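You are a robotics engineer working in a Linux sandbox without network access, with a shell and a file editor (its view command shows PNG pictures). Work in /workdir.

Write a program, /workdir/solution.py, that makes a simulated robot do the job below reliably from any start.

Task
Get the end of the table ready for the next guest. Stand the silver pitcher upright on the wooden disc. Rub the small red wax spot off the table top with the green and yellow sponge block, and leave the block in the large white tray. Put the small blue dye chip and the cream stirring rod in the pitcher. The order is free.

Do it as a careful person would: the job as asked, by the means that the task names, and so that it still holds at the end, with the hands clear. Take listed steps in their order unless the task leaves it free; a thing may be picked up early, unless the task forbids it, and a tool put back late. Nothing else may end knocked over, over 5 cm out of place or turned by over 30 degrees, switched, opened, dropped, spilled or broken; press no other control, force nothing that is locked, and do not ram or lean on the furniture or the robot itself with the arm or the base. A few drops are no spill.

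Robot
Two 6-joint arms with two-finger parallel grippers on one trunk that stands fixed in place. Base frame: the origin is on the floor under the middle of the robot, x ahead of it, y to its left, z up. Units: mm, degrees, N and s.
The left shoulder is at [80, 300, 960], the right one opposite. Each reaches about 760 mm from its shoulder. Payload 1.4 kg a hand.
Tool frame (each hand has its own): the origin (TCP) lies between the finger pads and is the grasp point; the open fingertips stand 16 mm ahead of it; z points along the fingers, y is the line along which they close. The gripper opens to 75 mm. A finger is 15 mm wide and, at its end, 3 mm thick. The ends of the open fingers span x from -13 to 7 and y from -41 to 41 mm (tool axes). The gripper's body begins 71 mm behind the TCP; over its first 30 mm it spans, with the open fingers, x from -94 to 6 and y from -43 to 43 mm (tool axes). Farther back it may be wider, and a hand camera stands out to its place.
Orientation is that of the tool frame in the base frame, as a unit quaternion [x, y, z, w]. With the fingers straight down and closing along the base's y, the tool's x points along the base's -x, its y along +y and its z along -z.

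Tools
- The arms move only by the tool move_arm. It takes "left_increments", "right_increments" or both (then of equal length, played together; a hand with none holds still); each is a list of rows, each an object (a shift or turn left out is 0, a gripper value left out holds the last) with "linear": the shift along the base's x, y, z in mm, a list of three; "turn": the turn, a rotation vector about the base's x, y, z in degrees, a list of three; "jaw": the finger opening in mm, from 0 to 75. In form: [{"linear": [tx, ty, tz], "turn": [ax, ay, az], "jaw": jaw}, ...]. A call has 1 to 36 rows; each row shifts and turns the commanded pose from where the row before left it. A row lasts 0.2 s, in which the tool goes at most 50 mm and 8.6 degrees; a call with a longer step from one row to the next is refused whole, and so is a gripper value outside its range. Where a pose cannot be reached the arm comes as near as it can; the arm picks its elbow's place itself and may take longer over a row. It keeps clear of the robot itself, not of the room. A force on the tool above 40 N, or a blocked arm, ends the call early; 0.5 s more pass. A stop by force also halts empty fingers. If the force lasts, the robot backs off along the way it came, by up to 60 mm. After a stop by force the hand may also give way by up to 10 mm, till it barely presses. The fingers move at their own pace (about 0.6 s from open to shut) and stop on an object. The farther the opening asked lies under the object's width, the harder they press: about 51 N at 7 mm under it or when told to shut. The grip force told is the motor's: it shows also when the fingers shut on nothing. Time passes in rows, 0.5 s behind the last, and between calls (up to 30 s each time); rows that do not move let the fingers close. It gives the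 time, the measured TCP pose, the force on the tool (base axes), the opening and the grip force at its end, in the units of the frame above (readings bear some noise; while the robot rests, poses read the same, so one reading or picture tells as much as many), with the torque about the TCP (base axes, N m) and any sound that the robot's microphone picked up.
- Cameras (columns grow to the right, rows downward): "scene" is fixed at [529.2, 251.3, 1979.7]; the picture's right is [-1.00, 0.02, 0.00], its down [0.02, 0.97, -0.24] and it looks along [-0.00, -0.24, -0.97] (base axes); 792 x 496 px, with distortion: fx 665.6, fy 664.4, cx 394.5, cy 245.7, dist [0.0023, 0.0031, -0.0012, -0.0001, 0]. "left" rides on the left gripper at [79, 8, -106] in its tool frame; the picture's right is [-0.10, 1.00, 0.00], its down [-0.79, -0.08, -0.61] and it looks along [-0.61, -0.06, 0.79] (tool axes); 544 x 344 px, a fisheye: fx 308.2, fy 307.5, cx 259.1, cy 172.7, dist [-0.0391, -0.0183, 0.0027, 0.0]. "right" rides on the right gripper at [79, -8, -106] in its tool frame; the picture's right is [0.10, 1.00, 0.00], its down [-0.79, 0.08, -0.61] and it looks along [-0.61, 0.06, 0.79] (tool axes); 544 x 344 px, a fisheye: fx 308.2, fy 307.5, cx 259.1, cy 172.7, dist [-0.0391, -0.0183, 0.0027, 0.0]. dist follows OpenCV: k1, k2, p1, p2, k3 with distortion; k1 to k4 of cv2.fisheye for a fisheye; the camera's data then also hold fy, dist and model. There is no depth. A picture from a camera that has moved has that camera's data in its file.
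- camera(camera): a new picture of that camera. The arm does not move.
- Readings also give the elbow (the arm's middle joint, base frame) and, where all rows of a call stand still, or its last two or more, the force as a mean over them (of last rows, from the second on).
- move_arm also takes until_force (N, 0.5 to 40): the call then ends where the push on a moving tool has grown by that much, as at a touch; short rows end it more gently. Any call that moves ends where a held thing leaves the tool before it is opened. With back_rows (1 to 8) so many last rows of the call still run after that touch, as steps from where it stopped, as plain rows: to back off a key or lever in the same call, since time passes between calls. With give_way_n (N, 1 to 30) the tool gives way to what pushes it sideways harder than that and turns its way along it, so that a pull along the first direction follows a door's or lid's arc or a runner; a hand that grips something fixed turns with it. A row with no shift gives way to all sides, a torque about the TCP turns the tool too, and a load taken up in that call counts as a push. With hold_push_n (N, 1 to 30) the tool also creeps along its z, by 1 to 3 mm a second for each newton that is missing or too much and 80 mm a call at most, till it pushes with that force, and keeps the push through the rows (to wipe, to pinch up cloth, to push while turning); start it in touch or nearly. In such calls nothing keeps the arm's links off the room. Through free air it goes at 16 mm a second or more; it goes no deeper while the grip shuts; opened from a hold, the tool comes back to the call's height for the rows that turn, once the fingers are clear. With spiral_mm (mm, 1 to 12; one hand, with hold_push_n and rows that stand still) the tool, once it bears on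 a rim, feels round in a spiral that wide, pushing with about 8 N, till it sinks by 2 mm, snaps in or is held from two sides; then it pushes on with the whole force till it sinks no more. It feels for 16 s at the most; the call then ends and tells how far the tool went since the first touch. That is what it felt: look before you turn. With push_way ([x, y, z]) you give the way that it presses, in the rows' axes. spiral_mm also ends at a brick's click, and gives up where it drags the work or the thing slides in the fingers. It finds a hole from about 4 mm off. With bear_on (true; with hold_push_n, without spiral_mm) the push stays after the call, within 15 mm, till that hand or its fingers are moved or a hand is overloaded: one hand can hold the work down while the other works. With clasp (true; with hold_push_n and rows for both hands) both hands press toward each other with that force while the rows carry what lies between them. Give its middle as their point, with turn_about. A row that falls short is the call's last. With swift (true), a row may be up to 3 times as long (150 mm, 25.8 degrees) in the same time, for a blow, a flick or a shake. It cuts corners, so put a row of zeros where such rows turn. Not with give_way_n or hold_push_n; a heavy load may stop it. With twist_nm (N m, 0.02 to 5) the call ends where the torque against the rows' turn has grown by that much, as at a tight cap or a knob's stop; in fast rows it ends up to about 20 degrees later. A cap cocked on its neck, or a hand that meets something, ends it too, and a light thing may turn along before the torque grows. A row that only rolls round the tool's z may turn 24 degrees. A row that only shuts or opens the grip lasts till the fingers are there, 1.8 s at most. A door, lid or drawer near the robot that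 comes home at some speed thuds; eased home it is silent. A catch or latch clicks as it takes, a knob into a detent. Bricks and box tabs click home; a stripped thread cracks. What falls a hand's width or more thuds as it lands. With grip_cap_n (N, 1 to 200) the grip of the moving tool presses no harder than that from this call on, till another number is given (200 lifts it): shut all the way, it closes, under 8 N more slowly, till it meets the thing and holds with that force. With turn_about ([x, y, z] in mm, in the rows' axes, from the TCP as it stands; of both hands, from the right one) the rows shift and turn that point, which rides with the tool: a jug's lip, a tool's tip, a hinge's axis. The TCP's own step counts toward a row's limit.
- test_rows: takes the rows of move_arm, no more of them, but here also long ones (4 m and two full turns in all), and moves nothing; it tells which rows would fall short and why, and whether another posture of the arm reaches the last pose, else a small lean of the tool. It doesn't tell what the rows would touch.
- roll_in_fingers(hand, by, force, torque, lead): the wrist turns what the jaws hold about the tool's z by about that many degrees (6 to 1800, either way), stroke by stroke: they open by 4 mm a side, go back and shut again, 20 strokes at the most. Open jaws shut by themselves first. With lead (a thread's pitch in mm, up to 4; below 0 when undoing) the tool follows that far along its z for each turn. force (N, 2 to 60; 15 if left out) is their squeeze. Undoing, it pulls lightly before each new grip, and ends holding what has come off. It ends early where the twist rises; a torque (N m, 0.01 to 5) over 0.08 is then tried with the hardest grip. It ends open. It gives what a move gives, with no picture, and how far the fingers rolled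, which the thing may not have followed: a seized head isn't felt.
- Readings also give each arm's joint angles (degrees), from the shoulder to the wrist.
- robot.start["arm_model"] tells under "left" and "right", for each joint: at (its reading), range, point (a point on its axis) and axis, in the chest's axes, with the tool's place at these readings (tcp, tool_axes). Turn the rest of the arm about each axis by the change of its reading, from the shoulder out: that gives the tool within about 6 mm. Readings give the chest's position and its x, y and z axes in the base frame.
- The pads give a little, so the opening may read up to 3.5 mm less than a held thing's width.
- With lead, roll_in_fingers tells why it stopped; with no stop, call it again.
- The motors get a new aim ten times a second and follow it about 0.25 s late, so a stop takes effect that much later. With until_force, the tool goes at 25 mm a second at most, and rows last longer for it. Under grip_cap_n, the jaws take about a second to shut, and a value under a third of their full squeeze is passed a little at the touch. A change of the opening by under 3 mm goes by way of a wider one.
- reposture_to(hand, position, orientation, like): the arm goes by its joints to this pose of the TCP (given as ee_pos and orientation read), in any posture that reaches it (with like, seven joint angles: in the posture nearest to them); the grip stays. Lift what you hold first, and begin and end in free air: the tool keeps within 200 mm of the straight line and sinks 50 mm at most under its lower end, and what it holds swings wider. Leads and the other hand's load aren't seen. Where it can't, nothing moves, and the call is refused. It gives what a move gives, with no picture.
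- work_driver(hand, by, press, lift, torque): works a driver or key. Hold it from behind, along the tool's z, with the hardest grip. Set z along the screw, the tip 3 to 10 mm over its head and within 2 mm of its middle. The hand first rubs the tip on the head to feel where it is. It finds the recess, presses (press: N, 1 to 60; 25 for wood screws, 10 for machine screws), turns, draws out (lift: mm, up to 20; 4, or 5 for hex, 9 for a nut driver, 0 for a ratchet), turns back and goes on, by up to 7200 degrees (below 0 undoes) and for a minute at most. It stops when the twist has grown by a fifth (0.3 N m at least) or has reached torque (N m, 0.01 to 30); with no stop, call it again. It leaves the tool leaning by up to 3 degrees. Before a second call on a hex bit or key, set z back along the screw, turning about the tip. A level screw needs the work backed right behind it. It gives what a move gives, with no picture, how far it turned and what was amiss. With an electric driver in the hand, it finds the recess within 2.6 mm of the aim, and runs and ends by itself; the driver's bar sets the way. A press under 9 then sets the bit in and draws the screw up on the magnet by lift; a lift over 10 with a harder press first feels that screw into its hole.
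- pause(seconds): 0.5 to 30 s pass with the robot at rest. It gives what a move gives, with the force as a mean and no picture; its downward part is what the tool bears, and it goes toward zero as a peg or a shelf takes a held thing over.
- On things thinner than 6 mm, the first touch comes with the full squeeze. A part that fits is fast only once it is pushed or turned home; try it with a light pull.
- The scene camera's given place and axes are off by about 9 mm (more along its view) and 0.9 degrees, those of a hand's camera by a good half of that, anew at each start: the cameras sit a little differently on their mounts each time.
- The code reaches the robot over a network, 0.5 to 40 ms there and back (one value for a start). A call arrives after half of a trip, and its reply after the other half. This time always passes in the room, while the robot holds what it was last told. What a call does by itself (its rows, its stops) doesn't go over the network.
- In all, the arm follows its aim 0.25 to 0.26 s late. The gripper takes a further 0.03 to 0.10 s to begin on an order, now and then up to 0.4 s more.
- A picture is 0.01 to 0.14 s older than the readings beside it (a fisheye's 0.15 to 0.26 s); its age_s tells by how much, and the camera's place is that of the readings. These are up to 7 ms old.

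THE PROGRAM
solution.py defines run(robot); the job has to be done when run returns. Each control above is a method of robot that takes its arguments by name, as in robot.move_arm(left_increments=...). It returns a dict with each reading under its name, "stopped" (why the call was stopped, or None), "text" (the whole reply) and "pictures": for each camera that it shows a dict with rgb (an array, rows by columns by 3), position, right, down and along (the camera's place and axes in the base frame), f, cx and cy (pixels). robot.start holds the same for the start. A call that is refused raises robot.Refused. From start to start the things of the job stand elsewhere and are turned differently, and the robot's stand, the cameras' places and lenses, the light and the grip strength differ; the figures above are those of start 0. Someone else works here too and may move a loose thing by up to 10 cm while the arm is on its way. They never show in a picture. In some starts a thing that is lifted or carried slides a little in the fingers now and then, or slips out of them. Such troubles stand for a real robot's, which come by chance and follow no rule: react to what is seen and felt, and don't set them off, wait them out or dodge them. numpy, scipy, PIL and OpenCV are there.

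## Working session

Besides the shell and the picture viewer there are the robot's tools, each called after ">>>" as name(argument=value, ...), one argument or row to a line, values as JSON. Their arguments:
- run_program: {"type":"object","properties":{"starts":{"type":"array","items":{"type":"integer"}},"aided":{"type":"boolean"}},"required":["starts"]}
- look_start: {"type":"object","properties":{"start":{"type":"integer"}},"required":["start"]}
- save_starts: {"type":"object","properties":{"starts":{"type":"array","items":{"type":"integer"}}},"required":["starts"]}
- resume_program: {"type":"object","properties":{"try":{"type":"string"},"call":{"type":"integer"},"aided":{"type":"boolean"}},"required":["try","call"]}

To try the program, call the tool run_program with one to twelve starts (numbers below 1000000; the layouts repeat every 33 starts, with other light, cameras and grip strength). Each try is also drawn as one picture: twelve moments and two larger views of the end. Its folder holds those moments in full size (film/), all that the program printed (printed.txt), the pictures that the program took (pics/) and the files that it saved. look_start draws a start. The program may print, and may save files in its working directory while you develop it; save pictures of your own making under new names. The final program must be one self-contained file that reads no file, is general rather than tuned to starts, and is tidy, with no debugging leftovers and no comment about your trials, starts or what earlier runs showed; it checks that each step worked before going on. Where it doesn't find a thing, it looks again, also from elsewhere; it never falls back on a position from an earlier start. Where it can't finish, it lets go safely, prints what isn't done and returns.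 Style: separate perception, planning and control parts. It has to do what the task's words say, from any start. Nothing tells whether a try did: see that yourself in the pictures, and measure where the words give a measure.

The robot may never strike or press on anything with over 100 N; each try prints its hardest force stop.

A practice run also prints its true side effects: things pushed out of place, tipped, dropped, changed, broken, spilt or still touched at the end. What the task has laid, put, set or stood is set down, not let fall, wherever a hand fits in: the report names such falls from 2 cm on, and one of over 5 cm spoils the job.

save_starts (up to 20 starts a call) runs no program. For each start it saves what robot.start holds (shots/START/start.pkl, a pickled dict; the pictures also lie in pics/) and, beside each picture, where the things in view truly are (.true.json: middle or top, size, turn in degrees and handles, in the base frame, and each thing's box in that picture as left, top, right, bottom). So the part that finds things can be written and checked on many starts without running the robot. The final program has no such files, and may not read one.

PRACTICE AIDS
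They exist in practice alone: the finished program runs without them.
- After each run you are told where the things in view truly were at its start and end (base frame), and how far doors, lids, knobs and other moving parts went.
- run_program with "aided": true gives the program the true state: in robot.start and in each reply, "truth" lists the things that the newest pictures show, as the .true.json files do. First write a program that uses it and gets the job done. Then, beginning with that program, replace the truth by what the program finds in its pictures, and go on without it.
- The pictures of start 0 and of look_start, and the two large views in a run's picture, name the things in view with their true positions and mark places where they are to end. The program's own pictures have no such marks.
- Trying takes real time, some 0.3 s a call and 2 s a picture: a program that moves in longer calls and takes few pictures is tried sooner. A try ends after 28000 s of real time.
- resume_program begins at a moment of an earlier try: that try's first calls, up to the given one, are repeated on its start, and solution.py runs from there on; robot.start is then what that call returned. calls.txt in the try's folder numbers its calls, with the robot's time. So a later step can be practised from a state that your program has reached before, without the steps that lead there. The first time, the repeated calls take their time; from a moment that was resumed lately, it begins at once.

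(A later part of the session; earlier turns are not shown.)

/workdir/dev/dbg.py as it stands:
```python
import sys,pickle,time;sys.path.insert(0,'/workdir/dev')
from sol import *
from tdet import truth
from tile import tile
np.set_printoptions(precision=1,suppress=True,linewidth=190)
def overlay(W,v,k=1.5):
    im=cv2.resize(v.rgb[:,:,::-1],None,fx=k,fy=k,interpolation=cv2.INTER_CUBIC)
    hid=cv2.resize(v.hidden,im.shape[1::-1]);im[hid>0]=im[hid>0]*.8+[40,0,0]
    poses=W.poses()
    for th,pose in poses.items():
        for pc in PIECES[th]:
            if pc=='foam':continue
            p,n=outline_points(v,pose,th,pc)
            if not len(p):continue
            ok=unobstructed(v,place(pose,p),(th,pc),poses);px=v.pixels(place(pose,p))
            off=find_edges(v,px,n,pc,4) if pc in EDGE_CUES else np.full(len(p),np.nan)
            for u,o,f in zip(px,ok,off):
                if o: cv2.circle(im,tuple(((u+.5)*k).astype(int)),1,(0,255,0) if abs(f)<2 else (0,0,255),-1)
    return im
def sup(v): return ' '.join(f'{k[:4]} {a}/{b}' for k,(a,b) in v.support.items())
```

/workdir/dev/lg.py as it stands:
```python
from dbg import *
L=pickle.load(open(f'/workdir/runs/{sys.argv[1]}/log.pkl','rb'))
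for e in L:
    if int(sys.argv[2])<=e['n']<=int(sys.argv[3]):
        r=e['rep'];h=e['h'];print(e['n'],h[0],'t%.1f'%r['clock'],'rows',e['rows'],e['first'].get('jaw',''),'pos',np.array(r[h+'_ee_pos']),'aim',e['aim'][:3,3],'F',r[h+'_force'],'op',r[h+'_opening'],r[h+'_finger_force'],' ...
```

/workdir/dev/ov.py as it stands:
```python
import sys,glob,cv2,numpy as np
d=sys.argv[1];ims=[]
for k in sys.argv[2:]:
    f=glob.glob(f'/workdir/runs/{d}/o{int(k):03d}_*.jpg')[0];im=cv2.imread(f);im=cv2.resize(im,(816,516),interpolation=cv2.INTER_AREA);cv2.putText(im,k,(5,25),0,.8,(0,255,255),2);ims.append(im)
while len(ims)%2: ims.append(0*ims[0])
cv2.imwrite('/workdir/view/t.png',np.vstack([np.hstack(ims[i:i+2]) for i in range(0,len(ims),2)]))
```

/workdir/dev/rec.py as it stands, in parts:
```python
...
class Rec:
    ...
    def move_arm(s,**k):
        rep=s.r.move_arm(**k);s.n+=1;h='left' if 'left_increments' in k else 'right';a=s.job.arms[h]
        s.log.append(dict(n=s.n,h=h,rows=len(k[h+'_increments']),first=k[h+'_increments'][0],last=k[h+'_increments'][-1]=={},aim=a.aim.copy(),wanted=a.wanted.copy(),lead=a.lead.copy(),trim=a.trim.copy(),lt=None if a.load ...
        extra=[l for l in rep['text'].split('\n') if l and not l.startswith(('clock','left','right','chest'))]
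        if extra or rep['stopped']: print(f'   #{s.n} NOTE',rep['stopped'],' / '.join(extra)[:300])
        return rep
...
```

>>> run_program(
  starts=[1030,2060,3084,4109,5133,6166,7192,8190,9220,10246,11272,12297],
  aided=true,
)

```text
start 1030: the program ran to its end; ended at 621 s after 251 calls; force stops 0; side effects: none; picture: runs/013_start1030/film.png
truly, at the start (base frame, mm): pouring pitcher middle [760.0, -267.0, 960.0], turned -175.0 degrees; large wooden lid middle [575.0, 207.0, 907.0], turned 103.0 degrees; sponge middle [492.0, -266.0, 916.0]; work tray middle [812.0, -157.0, 920.0], turned 175.0 degrees; dye chip middle [600.0, 87.0, 906.0], turned 54.0 degrees; stirring rod middle [447.0, 207.0, 907.0], turned 180.0 degrees
truly, at the end (base frame, mm): pouring pitcher middle [553.0, 191.0, 970.0], turned -145.0 degrees; large wooden lid middle [575.0, 207.0, 907.0], turned 103.0 degrees; sponge middle [775.0, -249.0, 920.0]; work tray middle [802.0, -164.0, 920.0], turned 177.0 degrees; dye chip middle [592.0, 169.0, 924.0], turned -43.0 degrees; stirring rod middle [578.0, 220.0, 994.0], turned 165.0 degrees
STEP #14 t33 sponge>wax>table 0.4 r/20
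STEP #51 t112 pitcher>disc 0.0 r/62H
   NOTICED disc ([], True) look 24 pit(-7,-3,-3)tilt 1/2 dis(-12,-4,-0) tra(-18,-1,0) chi(-10,-1,0) rod(-8,2,0) spo(-10,-0,-0) jar(-15,-2,0)
   RECOVER #75 the disc does not show in its place
STEP #88 t202 chip>pitcher 2.7 l/36
   NOTICED chip (['rod'], False) look 29 pit(-12,2,-0) dis(-8,-0,-0) tra(-17,0,0) chi(-9,-1,0) rod(-64,-228,-0) spo(-9,-0,-0) jar(-13,-1,0)
   RECOVER #92 the rod has been moved
STEP #96 t249 chip>pitcher 2.7 l/36
STEP #128 t333 pitcher>disc 0.0 r/62H
   NOTICED disc ([], True) look 49 pit(-7,-4,-1)tilt 2/2 dis(-8,-2,-0) tra(-16,-1,0) rod(-64,-230,0) spo(-9,-2,-0) jar(-12,-3,0)
STEP #157 t399 rod>pitcher 0.5 l/27
STEP #186 t461 tray>table 2.5 r/42
STEP #204 t527 sponge>tray 0.9 r/38
STEP #233 t582 tray>table 0.8 r/42
The job is done. t=621 cpu 381

start 2060: the program ran to its end; ended at 612 s after 274 calls; force stops 0; side effects: none; picture: runs/013_start2060/film.png
truly, at the start (base frame, mm): pouring pitcher middle [821.0, -316.0, 960.0], turned -83.0 degrees; large wooden lid middle [694.0, 36.0, 907.0], turned -74.0 degrees; sponge middle [396.0, -417.0, 916.0]; work tray middle [709.0, -268.0, 920.0], turned -93.0 degrees; dye chip middle [447.0, 50.0, 906.0], turned 18.0 degrees; stirring rod middle [347.0, 57.0, 907.0], turned 180.0 degrees; extra long wick middle [592.0, -212.0, 968.0], turned -93.0 degrees; votive jar middle [592.0, -212.0, 929.0], turned -93.0 degrees
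truly, at the end (base frame, mm): pouring pitcher middle [665.0, 30.0, 970.0], turned -169.0 degrees; large wooden lid middle [694.0, 36.0, 907.0], turned -74.0 degrees; sponge middle [653.0, -306.0, 920.0]; work tray middle [699.0, -264.0, 920.0], turned -92.0 degrees; dye chip middle [714.0, 8.0, 927.0], turned -77.0 degrees; stirring rod middle [695.0, 42.0, 984.0], turned 17.0 degrees; extra long wick middle [581.0, -210.0, 968.0], turned -92.0 degrees; votive jar middle [581.0, -210.0, 929.0], turned -92.0 degrees
STEP #14 t32 sponge>wax>table 0.3 r/10
STEP #45 t101 tray>table 0.1 r/23
STEP #63 t149 sponge>tray 0.5 r/20
STEP #88 t206 pitcher>table 0.3 r/48+10
STEP #117 t281 chip>pitcher 0.6 l/12
   !! dye chip moved [447.  50. 906.] -> [404.  90. 906.] before look 40
   NOTICED chip (['chip'], False) look 41 pit(-8,-2,-0) dis(-8,-4,-0) tra(-11,-2,0) chi(-8,-2,0) rod(-7,0,-0) spo(-10,-1,0) jar(-7,-0,0)
   RECOVER #124 the chip has been moved
STEP #128 t314 chip>pitcher 0.2 l/12
   NOTICED pitcher (['rod'], False) look 50 pit(-8,-2,-0) dis(-8,-4,-1) tra(-11,-2,0) chi(-10,-2,-1) rod(84,-134,63) spo(-10,-0,-0) jar(-10,-1,0)
STEP #165 t390 rod>pitcher 0.5 l/27
STEP #192 t450 pitcher>disc 0.0 r/62H
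   NOTICED disc ([], True) look 76 pit(-9,-4,-5)tilt 1/1 dis(-10,-4,-1) tra(-10,-1,1) rod(-7,-2,-5) spo(-10,-0,-0) jar(-8,-1,0)
   RECOVER #216 the disc does not show in its place
STEP #229 t522 tray>table 0.1 r/23
STEP #245 t560 pitcher>disc 0.0 r/62H
The job is done. t=612 cpu 198

start 3084: the program ran to its end; ended at 961 s after 341 calls; force stops 0; side effects: none; picture: runs/013_start3084/film.png
truly, at the start (base frame, mm): pouring pitcher middle [828.0, -248.0, 960.0], turned -66.0 degrees; large wooden lid middle [696.0, 64.0, 907.0], turned 31.0 degrees; sponge middle [391.0, -237.0, 916.0]; work tray middle [707.0, -233.0, 920.0], turned -76.0 degrees; dye chip middle [470.0, 68.0, 906.0], turned 18.0 degrees; stirring rod middle [347.0, 157.0, 907.0], turned 180.0 degrees; extra long wick middle [579.0, -213.0, 968.0], turned -76.0 degrees; votive jar middle [579.0, -213.0, 929.0], turned -76.0 degrees
truly, at the end (base frame, mm): pouring pitcher middle [361.0, -70.0, 956.0], turned -128.0 degrees; large wooden lid middle [696.0, 64.0, 907.0], turned 31.0 degrees; sponge middle [661.0, -274.0, 920.0]; work tray middle [692.0, -217.0, 920.0], turned -69.0 degrees; dye chip middle [403.0, -70.0, 910.0], turned -25.0 degrees; stirring rod middle [383.0, -42.0, 971.0], turned 30.0 degrees; extra long wick middle [563.0, -213.0, 968.0], turned -69.0 degrees; votive jar middle [563.0, -213.0, 929.0], turned -69.0 degrees
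 has been moved
STEP #197 t545 chip>pitcher 0.1 l/12
   NOTICED chip (['rod'], False) look 68 pit(-5,-2,-0) dis(-6,-3,-1) tra(-10,-1,1) chi(-6,-1,0) rod(36,-193,63) spo(-11,1,-0) jar(-9,1,0)
   RECOVER #201 the rod has been moved
STEP #205 t575 chip>pitcher 0.1 l/12
   NOTICED chip (['rod'], False) look 71 pit(-5,-2,-0) dis(-6,-3,-1) tra(-10,-1,1) chi(-6,-1,0) rod(36,-193,63) spo(-11,1,-0) jar(-9,1,0)
   RECOVER #209 the rod has been moved
STEP #213 t602 chip>pitcher 0.1 l/12
   NOTICED chip (['rod'], False) look 74 pit(-6,-2,-0) dis(-6,-3,-1) tra(-10,-1,1) chi(-6,-1,0) rod(36,-193,63) spo(-11,1,-0) jar(-9,1,0)
   RECOVER #217 the rod has been moved
STEP #221 t625 chip>pitcher 0.1 l/12
   NOTICED chip (['rod'], False) look 77 pit(-6,-2,-0) dis(-6,-3,-1) tra(-10,-1,1) chi(-6,-1,0) rod(36,-193,63) spo(-11,1,-0) jar(-9,1,0)
   RECOVER #225 the rod has been moved
STEP #229 t650 chip>pitcher 0.1 l/12
   NOTICED chip (['rod'], False) look 80 pit(-5,-2,-0) dis(-6,-3,-1) tra(-10,-1,1) chi(-6,-1,0) rod(36,-193,63) spo(-11,1,-0) jar(-9,1,0)
   RECOVER #233 the rod has been moved
STEP #237 t678 chip>pitcher 0.1 l/12
   NOTICED chip (['rod'], False) look 83 pit(-6,-2,-0) dis(-6,-3,-1) tra(-10,-1,1) chi(-6,-1,0) rod(36,-193,63) spo(-11,1,-0) jar(-9,1,0)
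   RECOVER #241 the rod has been moved
STEP #245 t704 chip>pitcher 0.1 l/12
   NOTICED chip (['rod'], False) look 86 pit(-6,-2,-0) dis(-6,-3,-1) tra(-10,-1,1) chi(-6,-1,0) rod(36,-193,63) spo(-11,1,-0) jar(-9,1,0)
   RECOVER #249 the rod has been moved
STEP #253 t727 chip>pitcher 0.1 l/12
   NOTICED chip (['rod'], False) look 89 pit(-5,-2,-0) dis(-6,-3,-1) tra(-10,-1,1) chi(-6,-1,0) rod(36,-193,63) spo(-11,1,-0) jar(-9,1,0)
   RECOVER #257 the rod has been moved
STEP #261 t753 chip>pitcher 0.1 l/12
   NOTICED chip (['rod'], False) look 92 pit(-6,-2,-0) dis(-6,-3,-1) tra(-10,-1,1) chi(-6,-1,0) rod(36,-193,63) spo(-12,1,-0) jar(-9,1,0)
   RECOVER #265 the rod has been moved
STEP #269 t780 chip>pitcher 0.1 l/12
   NOTICED chip (['rod'], False) look 95 pit(-5,-2,-0) dis(-6,-3,-1) tra(-10,-1,1) chi(-6,-1,0) rod(36,-193,63) spo(-12,2,-0) jar(-9,1,0)
   RECOVER #273 the rod has been moved
STEP #277 t807 chip>pitcher 0.1 l/12
   NOTICED chip (['rod'], False) look 98 pit(-5,-2,-0) dis(-6,-3,-1) tra(-11,-1,1) chi(-6,-1,0) rod(36,-193,63) spo(-12,2,-0) jar(-10,1,0)
   RECOVER #281 the rod has been moved
STEP #285 t833 chip>pitcher 0.1 l/12
STEP #314 t902 rod>pitcher 0.4 l/24
Not done: the pitcher is not on the disc. t=961 cpu 409

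start 4109: the program ran to its end; ended at 1257 s after 579 calls; force stops 0; side effects: none; picture: runs/013_start4109/film.png
truly, at the start (base frame, mm): pouring pitcher middle [791.0, 14.0, 960.0], turned 3.0 degrees; large wooden lid middle [582.0, 212.0, 907.0], turned 10.0 degrees; sponge middle [371.0, -182.0, 916.0]; work tray middle [735.0, -94.0, 920.0], turned -7.0 degrees; dye chip middle [468.0, 173.0, 906.0], turned 31.0 degrees; stirring rod middle [347.0, 257.0, 907.0], turned 180.0 degrees; votive jar middle [672.0, -207.0, 929.0], turned -7.0 degrees; extra long wick middle [672.0, -207.0, 968.0], turned -7.0 degrees
truly, at the end (base frame, mm): pouring pitcher middle [612.0, 211.0, 970.0], turned 10.0 degrees; large wooden lid middle [582.0, 212.0, 907.0], turned 10.0 degrees; sponge middle [737.0, -156.0, 920.0]; work tray middle [738.0, -122.0, 920.0], turned -17.0 degrees; dye chip middle [468.0, 173.0, 906.0], turned 31.0 degrees; stirring rod middle [347.0, 257.0, 907.0], turned 180.0 degrees
STEP #14 t34 sponge>wax>table 0.3 r/10
STEP #45 t99 sponge>wax>table 0.3 r/10
STEP #76 t164 sponge>wax>table 0.3 r/10
STEP #107 t230 sponge>wax>table 0.3 r/10
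STEP #139 t299 sponge>wax>table 0.3 r/10
STEP #170 t366 tray>table 0.3 r/37
STEP #189 t425 sponge>tray 1.8 r/30
STEP #219 t490 pitcher>disc 1.1 l/54+10
STEP #247 t547 tray>table 0.3 r/37
STEP #263 t590 tray>table 0.3 r/37
STEP #280 t627 tray>table 0.3 r/37
STEP #298 t667 tray>table 0.3 r/37
STEP #315 t704 tray>table 0.3 r/37
STEP #333 t743 tray>table 0.3 r/37
STEP #351 t781 tray>table 0.3 r/37
STEP #367 t816 tray>table 0.3 r/37
STEP #386 t858 tray>table 0.3 r/37
STEP #402 t893 tray>table 0.3 r/37
   RECOVER #415 the right arm was stopped: stopped in row 3 (right hand): the held thing left the tool; the commanded pose is now the measured one
STEP #422 t935 tray>table 0.3 r/27
STEP #440 t974 tray>table 0.3 r/27
STEP #457 t1009 tray>table 0.3 r/27
STEP #473 t1043 tray>table 0.3 r/27
STEP #490 t1078 tray>table 0.3 r/27
STEP #511 t1118 tray>table 0.3 r/27
STEP #529 t1154 tray>table 0.3 r/27
STEP #547 t1189 tray>table 0.3 r/27
STEP #563 t1222 tray>table 0.3 r/27
Not done: the chip is not in the pitcher; the rod is not in the pitcher; the tray is not back in its place. t=1257 cpu 322

start 5133: the program ran to its end; ended at 259 s after 109 calls; force stops 0; side effects: tray white was pushed out of place; pitcher was dropped, not set down; pouring pitcher was let fall 6 cm into its place; picture: runs/013_start5133/film.png
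truly, at the start (base frame, mm): pouring pitcher middle [740.0, -478.0, 960.0], turned -109.0 degrees; large wooden lid middle [795.0, -71.0, 907.0], turned 26.0 degrees; sponge middle [356.0, -177.0, 916.0]; work tray middle [661.0, -385.0, 920.0], turned -119.0 degrees; dye chip middle [525.0, -14.0, 906.0], turned 3.0 degrees; stirring rod middle [640.0, 149.0, 907.0], turned 135.0 degrees; votive jar middle [580.0, -283.0, 929.0], turned -119.0 degrees; extra long wick middle [580.0, -283.0, 968.0], turned -119.0 degrees
truly, at the end (base frame, mm): pouring pitcher middle [568.0, -340.0, 960.0], turned -82.0 degrees; large wooden lid middle [795.0, -71.0, 907.0], turned 26.0 degrees; sponge middle [462.0, -364.0, 920.0]; work tray middle [540.0, -335.0, 920.0], turned -111.0 degrees; dye chip middle [525.0, -14.0, 906.0], turned 3.0 degrees; stirring rod middle [640.0, 149.0, 907.0], turned 135.0 degrees; extra long wick middle [445.0, -249.0, 968.0], turned -111.0 degrees; votive jar middle [445.0, -249.0, 929.0], turned -112.0 degrees
STEP #14 t33 sponge>wax>tray 1.1 r/30
STEP #48 t111 tray>table 0.1 r/23
STEP #68 t159 pitcher>table 2.0 r/60+10
   RECOVER #84 the right arm was stopped: stopped in row 8 (right hand): the held thing left the tool; the commanded pose is now the measured one
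   !! sponge moved [ 473. -371.  920.] -> [ 480. -357.  920.] before look 28
   !! work tray moved [ 534. -347.  920.] -> [ 540. -335.  920.] before look 28
   !! extra long wick moved [ 444. -254.  968.] -> [ 445. -249.  968.] before look 28
   !! votive jar moved [ 444. -254.  929.] -> [ 445. -249.  929.] before look 28
STEP #91 t218 pitcher>table 1.7 r/60+10
   RECOVER #107 the grip missed
Not done: the right arm has no free way; the chip is not in the pitcher; the rod is not in the pitcher; the pitcher is not on the disc; the tray is not back in its place. t=259 cpu 85

start 6166: the program ran to its end; ended at 611 s after 272 calls; force stops 0; side effects: lid board was pushed out of place; picture: runs/013_start6166/film.png
truly, at the start (base frame, mm): pouring pitcher middle [799.0, -314.0, 960.0], turned -93.0 degrees; large wooden lid middle [662.0, 71.0, 907.0], turned 130.0 degrees; sponge middle [378.0, -314.0, 916.0]; work tray middle [697.0, -247.0, 920.0], turned -103.0 degrees; dye chip middle [497.0, 123.0, 906.0], turned 50.0 degrees; stirring rod middle [347.0, 157.0, 907.0], turned 180.0 degrees
truly, at the end (base frame, mm): pouring pitcher middle [650.0, 51.0, 956.0], turned -136.0 degrees; large wooden lid middle [735.0, 169.0, 907.0], turned 139.0 degrees; sponge middle [626.0, -281.0, 920.0]; work tray middle [695.0, -261.0, 920.0], turned -107.0 degrees; dye chip middle [703.0, 103.0, 913.0], turned 143.0 degrees; stirring rod middle [676.0, 77.0, 971.0], turned -174.0 degrees; extra long wick middle [593.0, -178.0, 968.0], turned -107.0 degrees; votive jar middle [593.0, -178.0, 929.0], turned -107.0 degrees
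STEP #14 t32 sponge>wax>tray 1.3 r/30
STEP #53 t113 tray>table 0.1 r/23
STEP #71 t159 pitcher>table 0.3 r/48+10
STEP #97 t232 tray>table 0.1 r/23
STEP #113 t270 chip>pitcher 0.2 l/22
   !! dye chip moved [497. 123. 906.] -> [506.  71. 906.] before look 38
   NOTICED chip (['chip'], False) look 39 pit(-15,1,0) dis(-14,-1,-0) tra(-14,3,0) chi(-14,-0,0) rod(-15,2,-0) spo(-15,1,0) jar(-14,1,0)
   RECOVER #120 the chip has been moved
STEP #124 t299 chip>pitcher 0.3 l/22
STEP #153 t364 rod>pitcher 0.4 l/24
STEP #181 t431 pitcher>disc 0.0 r/62H
   NOTICED disc ([], True) look 70 pit(-13,-1,2)tilt 0/2 dis(-14,-1,-1) tra(-14,3,0) rod(-2,12,11) spo(-14,2,-0) jar(-14,-1,0)
   RECOVER #203 the disc does not show in its place
STEP #217 t500 pitcher>disc 0.0 r/62H
   !! sponge moved [ 621. -274.  920.] -> [ 689. -267.  920.] before look 79
   !! work tray moved [ 688. -247.  920.] -> [ 761. -255.  920.] before look 79
   !! extra long wick moved [ 577. -175.  968.] -> [ 668. -161.  968.] before look 79
   !! votive jar moved [ 578. -175.  929.] -> [ 668. -161.  929.] before look 79
   NOTICED disc (['tray', 'sponge'], False) look 80 pit(8,8,52)tilt 3/26 dis(-14,-1,-1) tra(-16,4,0) rod(-5,24,77) spo(-15,2,0) jar(-15,0,-1)
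   !! large wooden lid moved [662.  71. 907.] -> [710. 137. 907.] before look 83
   !! large wooden lid moved [710. 137. 907.] -> [735. 169. 907.] before look 85
STEP #254 t575 tray>table 0.1 r/23
The job is done. t=611 cpu 193

start 7192: the program ran to its end; ended at 497 s after 219 calls; force stops 0; side effects: none; picture: runs/013_start7192/film.png
truly, at the start (base frame, mm): pouring pitcher middle [815.0, -275.0, 960.0], turned -100.0 degrees; large wooden lid middle [628.0, 126.0, 907.0], turned 63.0 degrees; sponge middle [400.0, -255.0, 916.0]; work tray middle [722.0, -196.0, 920.0], turned -110.0 degrees; dye chip middle [450.0, 90.0, 906.0], turned -47.0 degrees; stirring rod middle [347.0, 157.0, 907.0], turned 180.0 degrees
truly, at the end (base frame, mm): pouring pitcher middle [635.0, 101.0, 970.0], turned -69.0 degrees; large wooden lid middle [628.0, 126.0, 907.0], turned 63.0 degrees; sponge middle [656.0, -221.0, 920.0]; work tray middle [709.0, -195.0, 920.0], turned -105.0 degrees; stirring rod middle [616.0, 128.0, 984.0], turned 60.0 degrees
STEP #14 t32 sponge>wax>table 0.3 r/10
STEP #46 t105 tray>table 0.4 r/23
STEP #65 t150 sponge>tray 0.4 r/20
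STEP #93 t210 pitcher>table 1.1 r/54+10
   !! sponge moved [ 542. -255.  920.] -> [ 546. -251.  920.] before look 34
   !! work tray moved [ 591. -221.  920.] -> [ 593. -216.  920.] before look 34
STEP #117 t267 chip>pitcher 0.3 l/22
STEP #146 t335 pitcher>disc 0.1 l/48
STEP #175 t395 tray>table 0.1 r/23
STEP #191 t432 rod>pitcher 0.5 l/24
The job is done. t=497 cpu 151

start 8190: the program ran to its end; ended at 280 s after 117 calls; force stops 0; side effects: none; picture: runs/013_start8190/film.png
truly, at the start (base frame, mm): pouring pitcher middle [645.0, -309.0, 960.0], turned 55.0 degrees; large wooden lid middle [752.0, -73.0, 907.0], turned -33.0 degrees; sponge middle [325.0, -204.0, 916.0]; work tray middle [695.0, -419.0, 920.0], turned 45.0 degrees; dye chip middle [604.0, -64.0, 906.0], turned 160.0 degrees; stirring rod middle [640.0, 149.0, 907.0], turned 135.0 degrees
truly, at the end (base frame, mm): pouring pitcher middle [645.0, -309.0, 960.0], turned 55.0 degrees; large wooden lid middle [752.0, -73.0, 907.0], turned -33.0 degrees; sponge middle [478.0, -48.0, 916.0]; work tray middle [695.0, -419.0, 920.0], turned 45.0 degrees; dye chip middle [604.0, -64.0, 906.0], turned 160.0 degrees; stirring rod middle [640.0, 149.0, 907.0], turned 135.0 degrees
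STEP #14 t33 sponge>wax>table 0.4 r/20
STEP #45 t104 sponge>wax>table 0.4 r/20
STEP #77 t177 sponge>wax>table 0.4 r/20
STEP #109 t254 sponge>wax>table 0.4 r/20
   NOTICED sponge (['rod'], False) look 37 pit(-1,-0,-0) dis(2,-2,-0) tra(-0,2,0) chi(3,-0,0) rod(-67,-410,0) spo(1,1,0)
   RECOVER #116 the rod has been moved
Not done: a move was refused: 75.2 is not a number from 0 to 75; the wax spot is not rubbed off; the sponge is not in the tray; the chip is not in the pitcher; the rod is not in the pitcher; the pitcher is not on the disc. t=275 cpu 89

start 9220: the program ran to its end; ended at 309 s after 136 calls; force stops 1, the hardest at 40 N; side effects: bench sponge is still touched; picture: runs/013_start9220/film.png
truly, at the start (base frame, mm): pouring pitcher middle [609.0, -470.0, 960.0], turned 149.0 degrees; large wooden lid middle [711.0, -63.0, 907.0], turned -164.0 degrees; sponge middle [371.0, -190.0, 916.0]; work tray middle [716.0, -412.0, 920.0], turned 139.0 degrees; dye chip middle [658.0, 74.0, 906.0], turned -88.0 degrees; stirring rod middle [640.0, 149.0, 907.0], turned 135.0 degrees
truly, at the end (base frame, mm): pouring pitcher middle [505.0, -40.0, 956.0], turned -131.0 degrees; large wooden lid middle [711.0, -63.0, 907.0], turned -164.0 degrees; sponge middle [384.0, -137.0, 916.0]; work tray middle [720.0, -414.0, 920.0], turned 140.0 degrees; dye chip middle [658.0, 74.0, 906.0], turned -88.0 degrees; stirring rod middle [640.0, 149.0, 907.0], turned 135.0 degrees; votive jar middle [835.0, -354.0, 929.0], turned 140.0 degrees; extra long wick middle [835.0, -354.0, 968.0], turned 140.0 degrees
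STEP #14 t32 sponge>wax>table 0.4 r/20
STEP #48 t105 sponge>wax>table 0.4 r/20
STEP #79 t176 pitcher>table 0.0 r/62H
   RECOVER #92 the right arm was stopped: stopped in row 13 (right hand): the held thing left the tool; the commanded pose is now the measured one
STEP #99 t225 pitcher>table 0.0 r/48H
Not done: the right arm was stopped: stopped in row 5 (right hand): the force on the tool passed its limit at 40 N (the readings are from after the stop); the commanded pose is now the measured one; the sponge is not in the tray; the chip is not in the pitcher; the rod is not in the pitcher; the pitcher is not on the disc. t=309 cpu 84

start 10246: the program ran to its end; ended at 495 s after 225 calls; force stops 0; side effects: none; picture: runs/013_start10246/film.png
truly, at the start (base frame, mm): pouring pitcher middle [627.0, -497.0, 960.0], turned -127.0 degrees; large wooden lid middle [677.0, -111.0, 907.0], turned 41.0 degrees; sponge middle [340.0, -194.0, 916.0]; work tray middle [581.0, -385.0, 920.0], turned -137.0 degrees; dye chip middle [637.0, 28.0, 906.0], turned 69.0 degrees; stirring rod middle [640.0, 149.0, 907.0], turned 135.0 degrees; extra long wick middle [536.0, -263.0, 968.0], turned -137.0 degrees; votive jar middle [536.0, -263.0, 929.0], turned -137.0 degrees
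truly, at the end (base frame, mm): pouring pitcher middle [661.0, -118.0, 970.0], turned -163.0 degrees; large wooden lid middle [677.0, -111.0, 907.0], turned 41.0 degrees; sponge middle [516.0, -386.0, 920.0]; work tray middle [576.0, -389.0, 920.0], turned -135.0 degrees; dye chip middle [689.0, -140.0, 924.0], turned 60.0 degrees; stirring rod middle [678.0, -111.0, 984.0], turned -62.0 degrees; extra long wick middle [528.0, -268.0, 968.0], turned -135.0 degrees; votive jar middle [528.0, -268.0, 929.0], turned -135.0 degrees
STEP #14 t33 sponge>wax>tray 0.4 r/20
STEP #55 t138 pitcher>table 0.3 r/48+10
   RECOVER #69 the right arm was stopped: stopped in row 9 (right hand): the held thing left the tool; the commanded pose is now the measured one
STEP #76 t184 pitcher>table 0.3 r/48+10
STEP #114 t269 chip>pitcher 4.1 l/50
STEP #151 t348 rod>pitcher 1.9 l/38
STEP #185 t417 pitcher>disc 0.0 r/48H
   !! sponge moved [ 521. -380.  920.] -> [ 516. -386.  920.] before look 63
   !! work tray moved [ 581. -385.  920.] -> [ 576. -389.  920.] before look 63
   !! extra long wick moved [ 536. -263.  968.] -> [ 528. -268.  968.] before look 63
   !! votive jar moved [ 536. -263.  929.] -> [ 528. -268.  929.] before look 63
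The job is done. t=495 cpu 146

start 11272: the program ran to its end; ended at 687 s after 315 calls; force stops 1, the hardest at 40 N; side effects: none; picture: runs/013_start11272/film.png
truly, at the start (base frame, mm): pouring pitcher middle [666.0, -197.0, 960.0], turned 100.0 degrees; large wooden lid middle [687.0, 99.0, 907.0], turned 44.0 degrees; sponge middle [478.0, -291.0, 916.0]; work tray middle [780.0, -240.0, 920.0], turned 90.0 degrees; dye chip middle [622.0, -17.0, 906.0], turned 86.0 degrees; stirring rod middle [449.0, 153.0, 907.0], turned -178.0 degrees
truly, at the end (base frame, mm): pouring pitcher middle [664.0, 88.0, 970.0], turned -159.0 degrees; large wooden lid middle [687.0, 99.0, 907.0], turned 44.0 degrees; sponge middle [673.0, -278.0, 920.0]; work tray middle [780.0, -242.0, 920.0], turned 90.0 degrees; dye chip middle [673.0, 118.0, 924.0], turned 151.0 degrees; stirring rod middle [683.0, 104.0, 984.0], turned -120.0 degrees
STEP #14 t32 sponge>wax>table 0.4 r/20
STEP #50 t108 pitcher>table 0.4 r/48+10
STEP #77 t168 sponge>tray 1.9 r/45
STEP #106 t229 pitcher>table 0.0 l/62H
   RECOVER #118 the left arm was stopped: stopped in row 8 (left hand): the arm was blocked; the commanded pose is now the measured one
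STEP #127 t297 chip>pitcher 1.4 r/45
STEP #160 t382 pitcher>disc 0.0 r/62H
STEP #192 t443 rod>pitcher 0.8 l/38
   RECOVER #230 a pose is out of the left arm's reach
   !! pouring pitcher moved [659.  91. 970.] -> [669.  80. 970.] before look 67
STEP #235 t540 pitcher>disc 0.0 l/48H
   RECOVER #245 the left arm was stopped: stopped in row 3 (left hand): the force on the tool passed its limit at 40 N (the readings are from after the stop); the commanded pose is now the measured one
   !! pouring pitcher moved [669.  80. 970.] -> [689.  82. 970.] before look 72
STEP #249 t571 pitcher>disc 0.1 r/68H
   NOTICED disc ([], True) look 81 pit(-16,6,-5)tilt 1/1 dis(-14,6,-1) tra(-12,13,1) rod(-17,8,-5) spo(-11,11,-0) jar(-12,16,0)
   RECOVER #269 the disc does not show in its place
STEP #282 t631 pitcher>disc 0.0 r/62H
The job is done. t=687 cpu 198

start 12297: the program ran to its end; ended at 448 s after 203 calls; force stops 0; side effects: none; picture: runs/013_start12297/film.png
truly, at the start (base frame, mm): pouring pitcher middle [698.0, -118.0, 960.0], turned 111.0 degrees; large wooden lid middle [669.0, 99.0, 907.0], turned 91.0 degrees; sponge middle [501.0, -173.0, 916.0]; work tray middle [818.0, -138.0, 920.0], turned 101.0 degrees; dye chip middle [521.0, 114.0, 906.0], turned 73.0 degrees; stirring rod middle [447.0, 257.0, 907.0], turned 180.0 degrees
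truly, at the end (base frame, mm): pouring pitcher middle [657.0, 122.0, 970.0], turned 119.0 degrees; large wooden lid middle [669.0, 99.0, 907.0], turned 91.0 degrees; sponge middle [501.0, -173.0, 916.0]; work tray middle [811.0, -145.0, 920.0], turned 102.0 degrees; dye chip middle [690.0, 90.0, 924.0], turned 26.0 degrees; stirring rod middle [666.0, 91.0, 985.0], turned -65.0 degrees
STEP #14 t32 tray>table 0.3 r/23
STEP #38 t92 pitcher>table 3.5 l/74+10H
STEP #65 t157 chip>pitcher 0.5 l/30
STEP #96 t222 rod>pitcher 0.5 l/27
STEP #124 t287 pitcher>disc 0.0 l/62H
   NOTICED disc ([], True) look 49 pit(-7,1,-3)tilt 1/1 dis(-6,1,-1) tra(-8,4,1) rod(18,22,4) spo(-6,4,-0)
   RECOVER #143 the disc does not show in its place
STEP #155 t344 pitcher>disc 0.0 l/62H
   NOTICED disc ([], True) look 61 pit(-7,-0,-4)tilt 2/2 dis(-5,-0,-1) tra(-8,3,1) rod(13,16,-0) spo(-6,3,-0)
STEP #186 t402 tray>table 0.1 r/23
Not done: the wax spot is not rubbed off; the sponge is not in the tray. t=448 cpu 153
```

```bash
cd /workdir; pkill -f "seq 1 60"; sed -n 50,82p /tmp/top.txt; for d in runs/013_*; do echo $d $(stat -c %y $d/w001.pkl | cut -c12-19) $(stat -c %y $d/log.pkl | cut -c12-19); done; grep -h NOTE runs/013*/full.txt | cut -c1-330
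```

```text
runs/013_start10246 23:57:11 00:27:26
runs/013_start1030 23:56:17 00:34:16
runs/013_start11272 00:00:42 00:41:44
runs/013_start12297 23:58:42 00:26:58
runs/013_start2060 00:00:28 00:36:49
runs/013_start3084 23:52:43 00:41:27
runs/013_start4109 23:54:04 00:59:25
runs/013_start5133 23:57:08 00:15:06
runs/013_start6166 23:54:02 00:29:45
runs/013_start7192 23:53:07 00:23:38
runs/013_start8190 23:55:52 00:17:57
runs/013_start9220 23:58:55 00:20:40
   #69 NOTE stopped in row 9 (right hand): the held thing left the tool; the commanded pose is now the measured one stopped in row 9 (right hand): the held thing left the tool; the commanded pose is now the measured one
   #118 NOTE stopped in row 8 (left hand): the arm was blocked; the commanded pose is now the measured one stops so far: 1 / stopped in row 8 (left hand): the arm was blocked; the commanded pose is now the measured one
   #119 NOTE stopped in row 5 (left hand): the arm was blocked; the commanded pose is now the measured one stops so far: 2 / stopped in row 5 (left hand): the arm was blocked; the commanded pose is now the measured one
   #120 NOTE stopped in row 4 (left hand): the arm was blocked; the commanded pose is now the measured one stops so far: 3 / stopped in row 4 (left hand): the arm was blocked; the commanded pose is now the measured one
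   #121 NOTE None stops so far: 3
   #122 NOTE None stops so far: 3
   #123 NOTE None stops so far: 3
   #124 NOTE None stops so far: 3
   #125 NOTE None stops so far: 3
   #127 NOTE None stops so far: 3
   #128 NOTE None stops so far: 3
   #129 NOTE None stops so far: 3
   #132 NOTE None stops so far: 3
   #135 NOTE None stops so far: 3
   #136 NOTE None stops so far: 3
   #137 NOTE None stops so far: 3
   #138 NOTE None stops so far: 3
   #139 NOTE None stops so far: 3
   #140 NOTE None stops so far: 3
   #141 NOTE None stops so far: 3
   #142 NOTE None stops so far: 3
   #143 NOTE None stops so far: 3
   #144 NOTE None stops so far: 3
   #147 NOTE None stops so far: 3
   #150 NOTE None stops so far: 3
   #151 NOTE None stops so far: 3
   #152 NOTE None stops so far: 3
   #153 NOTE None stops so far: 3
   #154 NOTE None stops so far: 3
   #155 NOTE None stops so far: 3
   #156 NOTE None stops so far: 3
   #157 NOTE None stops so far: 3
   #159 NOTE None stops so far: 3
   #161 NOTE None stops so far: 3
   #162 NOTE None stops so far: 3
   #165 NOTE None stops so far: 3
   #168 NOTE None stops so far: 3
   #169 NOTE None stops so far: 3
   #170 NOTE None stops so far: 3
   #171 NOTE None stops so far: 3
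   #172 NOTE None stops so far: 3
   #174 NOTE None stops so far: 3
   #177 NOTE None stops so far: 3
   #180 NOTE None stops so far: 3
   #181 NOTE None stops so far: 3
   #182 NOTE None stops so far: 3
   #183 NOTE None stops so far: 3
   #184 NOTE None stops so far: 3
   #185 NOTE None stops so far: 3
   #186 NOTE None stops so far: 3
   #187 NOTE None stops so far: 3
   #188 NOTE None stops so far: 3
   #189 NOTE None stops so far: 3
   #190 NOTE None stops so far: 3
   #191 NOTE None stops so far: 3
   #193 NOTE None stops so far: 3
   #194 NOTE None stops so far: 3
   #197 NOTE None stops so far: 3
   #200 NOTE None stops so far: 3
   #201 NOTE None stops so far: 3
   #202 NOTE None stops so far: 3
   #203 NOTE None stops so far: 3
   #204 NOTE None stops so far: 3
   #205 NOTE None stops so far: 3
   #206 NOTE None stops so far: 3
   #207 NOTE None stops so far: 3
   #208 NOTE None stops so far: 3
   #209 NOTE None stops so far: 3
   #210 NOTE None stops so far: 3
   #211 NOTE None stops so far: 3
   #212 NOTE None stops so far: 3
   #214 NOTE None stops so far: 3
   #217 NOTE None stops so far: 3
   #220 NOTE None stops so far: 3
   #221 NOTE None stops so far: 3
   #222 NOTE None stops so far: 3
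   #223 NOTE None stops so far: 3
   #224 NOTE None stops so far: 3
   #225 NOTE None stops so far: 3
   #226 NOTE None stops so far: 3
   #227 NOTE None stops so far: 3
   #228 NOTE None stops so far: 3
   #229 NOTE None stops so far: 3
   #230 NOTE None stops so far: 3
   #231 NOTE None stops so far: 3
   #232 NOTE None stops so far: 3
   #233 NOTE None stops so far: 3
   #235 NOTE None stops so far: 3
   #236 NOTE None stops so far: 3
   #237 NOTE None stops so far: 3
   #240 NOTE None stops so far: 3
   #243 NOTE None stops so far: 3
   #244 NOTE None stops so far: 3
   #245 NOTE stopped in row 3 (left hand): the force on the tool passed its limit at 40 N (the readings are from after the stop); the commanded pose is now the measured one stops so far: 4, the hardest at 40 N / stopped in row 3 (left hand): the force on the tool passed its limit at 40 N (the readings are from after the stop); t
   #246 NOTE None stops so far: 4, the hardest at 40 N
   #247 NOTE None stops so far: 4, the hardest at 40 N
   #248 NOTE None stops so far: 4, the hardest at 40 N
   #250 NOTE None stops so far: 4, the hardest at 40 N
   #251 NOTE None stops so far: 4, the hardest at 40 N
   #254 NOTE None stops so far: 4, the hardest at 40 N
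   #257 NOTE None stops so far: 4, the hardest at 40 N
   #258 NOTE None stops so far: 4, the hardest at 40 N
   #259 NOTE None stops so far: 4, the hardest at 40 N
   #260 NOTE None stops so far: 4, the hardest at 40 N
   #261 NOTE None stops so far: 4, the hardest at 40 N
   #262 NOTE None stops so far: 4, the hardest at 40 N
   #263 NOTE None stops so far: 4, the hardest at 40 N
   #267 NOTE None stops so far: 4, the hardest at 40 N
   #270 NOTE None stops so far: 4, the hardest at 40 N
   #271 NOTE None stops so far: 4, the hardest at 40 N
   #274 NOTE None stops so far: 4, the hardest at 40 N
   #275 NOTE None stops so far: 4, the hardest at 40 N
   #276 NOTE None stops so far: 4, the hardest at 40 N
   #277 NOTE None stops so far: 4, the hardest at 40 N
   #278 NOTE None stops so far: 4, the hardest at 40 N
   #279 NOTE None stops so far: 4, the hardest at 40 N
   #280 NOTE None stops so far: 4, the hardest at 40 N
   #281 NOTE None stops so far: 4, the hardest at 40 N
   #283 NOTE None stops so far: 4, the hardest at 40 N
   #284 NOTE None stops so far: 4, the hardest at 40 N
   #287 NOTE None stops so far: 4, the hardest at 40 N
   #290 NOTE None stops so far: 4, the hardest at 40 N
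   #291 NOTE None stops so far: 4, the hardest at 40 N
   #292 NOTE None stops so far: 4, the hardest at 40 N
   #293 NOTE None stops so far: 4, the hardest at 40 N
   #294 NOTE None stops so far: 4, the hardest at 40 N
   #295 NOTE None stops so far: 4, the hardest at 40 N
   #296 NOTE None stops so far: 4, the hardest at 40 N
   #297 NOTE None stops so far: 4, the hardest at 40 N
   #299 NOTE None stops so far: 4, the hardest at 40 N
   #302 NOTE None stops so far: 4, the hardest at 40 N
   #305 NOTE None stops so far: 4, the hardest at 40 N
   #306 NOTE None stops so far: 4, the hardest at 40 N
   #307 NOTE None stops so far: 4, the hardest at 40 N
   #308 NOTE None stops so far: 4, the hardest at 40 N
   #309 NOTE None stops so far: 4, the hardest at 40 N
   #310 NOTE None stops so far: 4, the hardest at 40 N
   #311 NOTE None stops so far: 4, the hardest at 40 N
   #312 NOTE None stops so far: 4, the hardest at 40 N
   #313 NOTE None stops so far: 4, the hardest at 40 N
   #314 NOTE None stops so far: 4, the hardest at 40 N
   #161 NOTE None heard: thud
   #415 NOTE stopped in row 3 (right hand): the held thing left the tool; the commanded pose is now the measured one stopped in row 3 (right hand): the held thing left the tool; the commanded pose is now the measured one
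   #84 NOTE stopped in row 8 (right hand): the held thing left the tool; the commanded pose is now the measured one stopped in row 8 (right hand): the held thing left the tool; the commanded pose is now the measured one
   #92 NOTE stopped in row 13 (right hand): the held thing left the tool; the commanded pose is now the measured one stopped in row 13 (right hand): the held thing left the tool; the commanded pose is now the measured one
   #136 NOTE stopped in row 5 (right hand): the force on the tool passed its limit at 40 N (the readings are from after the stop); the commanded pose is now the measured one stops so far: 1, the hardest at 40 N / stopped in row 5 (right hand): the force on the tool passed its limit at 40 N (the readings are from after the stop);
```

```bash
cd /workdir; sed -i "s/if l and not l.startswith(('clock','left','right','chest'))/if l and not l.startswith(('clock','left','right','chest','stops so far','stopped in'))/" dev/rec.py; cat > dev/fl.sh <<'E'
#!/bin/bash
# fl.sh run from to : compact log
sed -n "/STEP #$2 /,/STEP #$3 /p" /workdir/runs/$1/full.txt | grep -v "stops so far: [0-9]*\(, the hardest at 40 N\)\?$" | sed -E "s/ (${4:-tra|spo|jar|chi|rod|dis})\([-0-9,]*\)//g" | cut -c1-200
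E
chmod +x dev/fl.sh; python3 dev/lg.py 013_start5133 77 107; dev/fl.sh 013_start5133 68 999
```

```text
77 r t185.6 rows 4  pos [ 567.5 -383.1 1015.3] aim [ 566.6 -381.5 1022.5] F [3.9, -3.6, 0.6] op 46.2 0.1 lean 60.6 
78 r t186.9 rows 4  pos [ 568.1 -382.4 1018.1] aim [ 567.6 -380.6 1026.3] F [-0.8, -0.1, -1.5] op 46.2 0.2 lean 60.6 
79 r t188.7 rows 6  pos [ 580.2 -366.7 1008.8] aim [ 578.5 -365.9 1014.3] F [5.0, -4.3, 1.9] op 46.2 0.0 lean 60.9 
80 r t190.2 rows 4  pos [ 580.5 -367.  1009.6] aim [ 579.3 -366.3 1013.2] F [-0.2, -1.2, 0.6] op 4.8 52.0 lean 61.0 
81 r t193.2 rows 12  pos [ 568.  -365.9 1074. ] aim [ 569.  -365.3 1095.9] F [5.4, -3.3, 0.2] op 4.2 52.0 lean 66.6 
82 r t194.5 rows 4  pos [ 563.4 -366.6 1070.1] aim [ 568.1 -368.9 1084.4] F [-2.5, 2.0, -3.7] op 4.2 52.4 lean 66.1 
84 r t199.9 rows 28  pos [ 588.8 -310.9 1158.5] aim [ 595.7  -58.9 1048.2] F [-7.3, 3.9, -6.8] op 0.0 39.6 lean 74.2 stopped in row 8 (right hand): the held thing left the tool; the commanded pose is now the measured one
85 r t201.6 rows 6  pos [ 584.2 -309.8 1138.3] aim [ 586.6 -310.4 1162.2] F [0.3, -0.1, 1.1] op 0.0 40.3 lean 71.1 
86 r t203.7 rows 6  pos [ 579.5 -309.5 1113.8] aim [ 582.4 -309.4 1142.4] F [-4.1, 1.7, -1.2] op 46.0 0.0 lean 67.7 
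87 r t205.0 rows 4  pos [ 579.6 -309.6 1113.9] aim [ 582.4 -309.4 1142.4] F [-3.6, 1.8, -1.4] op 46.0 0.0 lean 67.7 
88 r t208.0 rows 12  pos [ 545.2 -336.7 1098.6] aim [ 543.3 -336.5 1139. ] F [2.7, 0.0, -1.1] op 46.0 0.1 lean 63.9 
89 r t211.8 rows 16  pos [ 299.5 -451.  1073.5] aim [ 297.4 -449.5 1107.3] F [1.9, -0.3, 1.5] op 46.0 0.0 lean 25.2 
91 r t217.8 rows 4  pos [ 298.6 -451.  1079.9] aim [ 300.5 -449.4 1113.9] F [-2.8, 1.1, -3.3] op 46.0 0.1 lean 23.8 
92 r t227.2 rows 7  pos [ 294.6 -446.2 1060.9] aim [ 296.4 -446.  1091.7] F [1.7, -0.3, 2.8] op 46.0 0.1 lean 21.2 
93 r t231.3 rows 17  pos [ 579.9 -394.4 1065.3] aim [ 583.3 -392.3 1096.4] F [-1.9, 0.5, 0.9] op 46.0 0.1 lean 62.4 
96 r t236.2 rows 5  pos [ 605.4 -370.9 1019.8] aim [ 607.1 -368.9 1046.3] F [-5.6, 2.2, -1.8] op 46.0 0.1 lean 57.8 
99 r t240.0 rows 6  pos [ 617.6 -357.9 1000.7] aim [ 619.  -354.6 1034.2] F [5.5, -3.6, 1.6] op 46.0 0.0 lean 58.4 
100 r t241.7 rows 6  pos [ 617.9 -358.4  999. ] aim [ 618.6 -359.6 1033.5] F [5.8, -3.2, 2.1] op 46.0 0.1 lean 58.8 
101 r t243.7 rows 7  pos [ 617.7 -357.6  997.8] aim [ 618.2 -363.5 1034.5] F [7.0, -2.5, 1.7] op 46.0 0.3 lean 59.3 
102 r t245.6 rows 7  pos [ 616.7 -362.6  996.1] aim [ 617.9 -369.8 1034.1] F [2.2, 0.1, 0.4] op 46.0 0.1 lean 58.5 
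103 r t247.5 rows 7  pos [ 629.7 -354.8  989. ] aim [ 631.4 -355.4 1023.3] F [8.3, -3.7, 2.5] op 46.0 0.4 lean 58.6 
104 r t249.2 rows 6  pos [ 631.5 -353.4  987.4] aim [ 632.2 -350.2 1022.3] F [5.9, -3.6, 2.8] op 45.9 0.1 lean 58.3 
105 r t251.0 rows 6  pos [ 632.6 -347.9  983.8] aim [ 631.4 -346.8 1022.6] F [4.4, -0.7, 0.0] op 45.7 0.1 lean 58.2 
106 r t252.9 rows 7  pos [ 631.  -349.4  984. ] aim [ 631.5 -351.  1024.2] F [7.4, -2.0, 1.3] op 45.7 0.0 lean 57.9 
107 r t255.2 rows 8  pos [ 634.1 -348.9  980.2] aim [ 631.5 -350.4  994.7] F [-0.2, 0.6, 3.4] op 33.6 51.8 lean 57.5 
STEP #68 t159 pitcher>table 2.0 r/60+10
  23 #71 t176 right tabl 4/25 disc 7/10 chip 8/23 rod 25/38 tray 10/33 spon 4/4 pitc 22/26 | pit(-5,-5,-0)
  24 #72 t176 scene tabl 93/93 disc 36/36 chip 18/18 rod 33/50 tray 53/63 spon 35/35 pitc 36/47 | pit(-5,-4,-0)
  25 #74 t180 right tabl 0/22 disc 6/7 chip 6/25 rod 20/39 tray 9/31 spon 9/12 pitc 23/65 | pit(-5,-4,0)
  26 #75 t180 scene tabl 89/89 disc 36/36 chip 18/18 rod 32/50 tray 48/56 spon 35/35 pitc 21/25 | pit(-5,-4,0)
     grip err [-1.4  0.6  0.3] 0.3 force [ 5.  -4.3  1.9]
  27 #83 t194 right tabl 8/27 disc 3/8 chip 9/26 rod 26/40 tray 6/32 pitc 37/51 | pit(-6,-8,-4)tilt 12/13
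     held pitcher 4.2 52.4 [-0.2 -1.4 -2.6  1.   1.4 -0. ]
   #84 NOTE stopped in row 8 (right hand): the held thing left the tool; the commanded pose is now the measured one stopped in row 8 (right hand): the held thing left the tool; the commanded pose is n
With the pitcher: the right arm was stopped: stopped in row 8 (right hand): the held thing left the tool; the commanded pose is now the measured one.
   RECOVER #84 the right arm was stopped: stopped in row 8 (right hand): the held thing left the tool; the commanded pose is now the measured one
   !! sponge moved [ 473. -371.  920.] -> [ 480. -357.  920.] before look 28
   !! work tray moved [ 534. -347.  920.] -> [ 540. -335.  920.] before look 28
   !! extra long wick moved [ 444. -254.  968.] -> [ 445. -249.  968.] before look 28
   !! votive jar moved [ 444. -254.  929.] -> [ 445. -249.  929.] before look 28
  28 #90 t212 scene tabl 97/97 disc 36/36 chip 18/18 rod 33/50 tray 24/67 spon 3/35 pitc 7/62 | pit(56,-52,0)
   after: pit(-3,-3,-0) inside set() wax 0 
STEP #91 t218 pitcher>table 1.7 r/60+10
  29 #94 t231 right tabl 16/33 chip 9/25 tray 3/14 pitc 30/52 | pit(-3,-4,-0)
  30 #95 t231 scene tabl 88/88 disc 36/36 chip 18/18 rod 33/50 tray 48/62 pitc 41/46 spon 35/35 | pit(-3,-4,-0)
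  31 #97 t236 right tabl 9/16 chip 6/14 tray 16/23 pitc 39/82 spon 8/9 | pit(-2,-3,-0)
  32 #98 t236 scene tabl 87/90 disc 36/36 chip 18/18 rod 33/50 tray 46/61 pitc 28/30 spon 35/35 | pit(-3,-4,-0)
     grip err [21.9  0.9 13.5] 5.1 force [ 7.4 -2.   1.3]
With the pitcher: the grip missed.
   RECOVER #107 the grip missed
Not done: the right arm has no free way; the chip is not in the pitcher; the rod is not in the pitcher; the pitcher is not on the disc; the tray is not back in its place.
```

```bash
cd /workdir; python3 dev/ov.py 013_start5133 25 26 27 28 31 33
```

```text
Traceback (most recent call last):
  File "/workdir/dev/ov.py", line 4, in <module>
    f=glob.glob(f'/workdir/runs/{d}/o{int(k):03d}_*.jpg')[0];im=cv2.imread(f);im=cv2.resize(im,(816,516),interpolation=cv2.INTER_AREA);cv2.putText(im,k,(5,25),0,.8,(0,255,255),2);ims.append(im)
      ~~~~~~~~~~~~~~~~~~~~~~~~~~~~~~~~~~~~~~~~~~~~~~~~~~~^^^
IndexError: list index out of range
```

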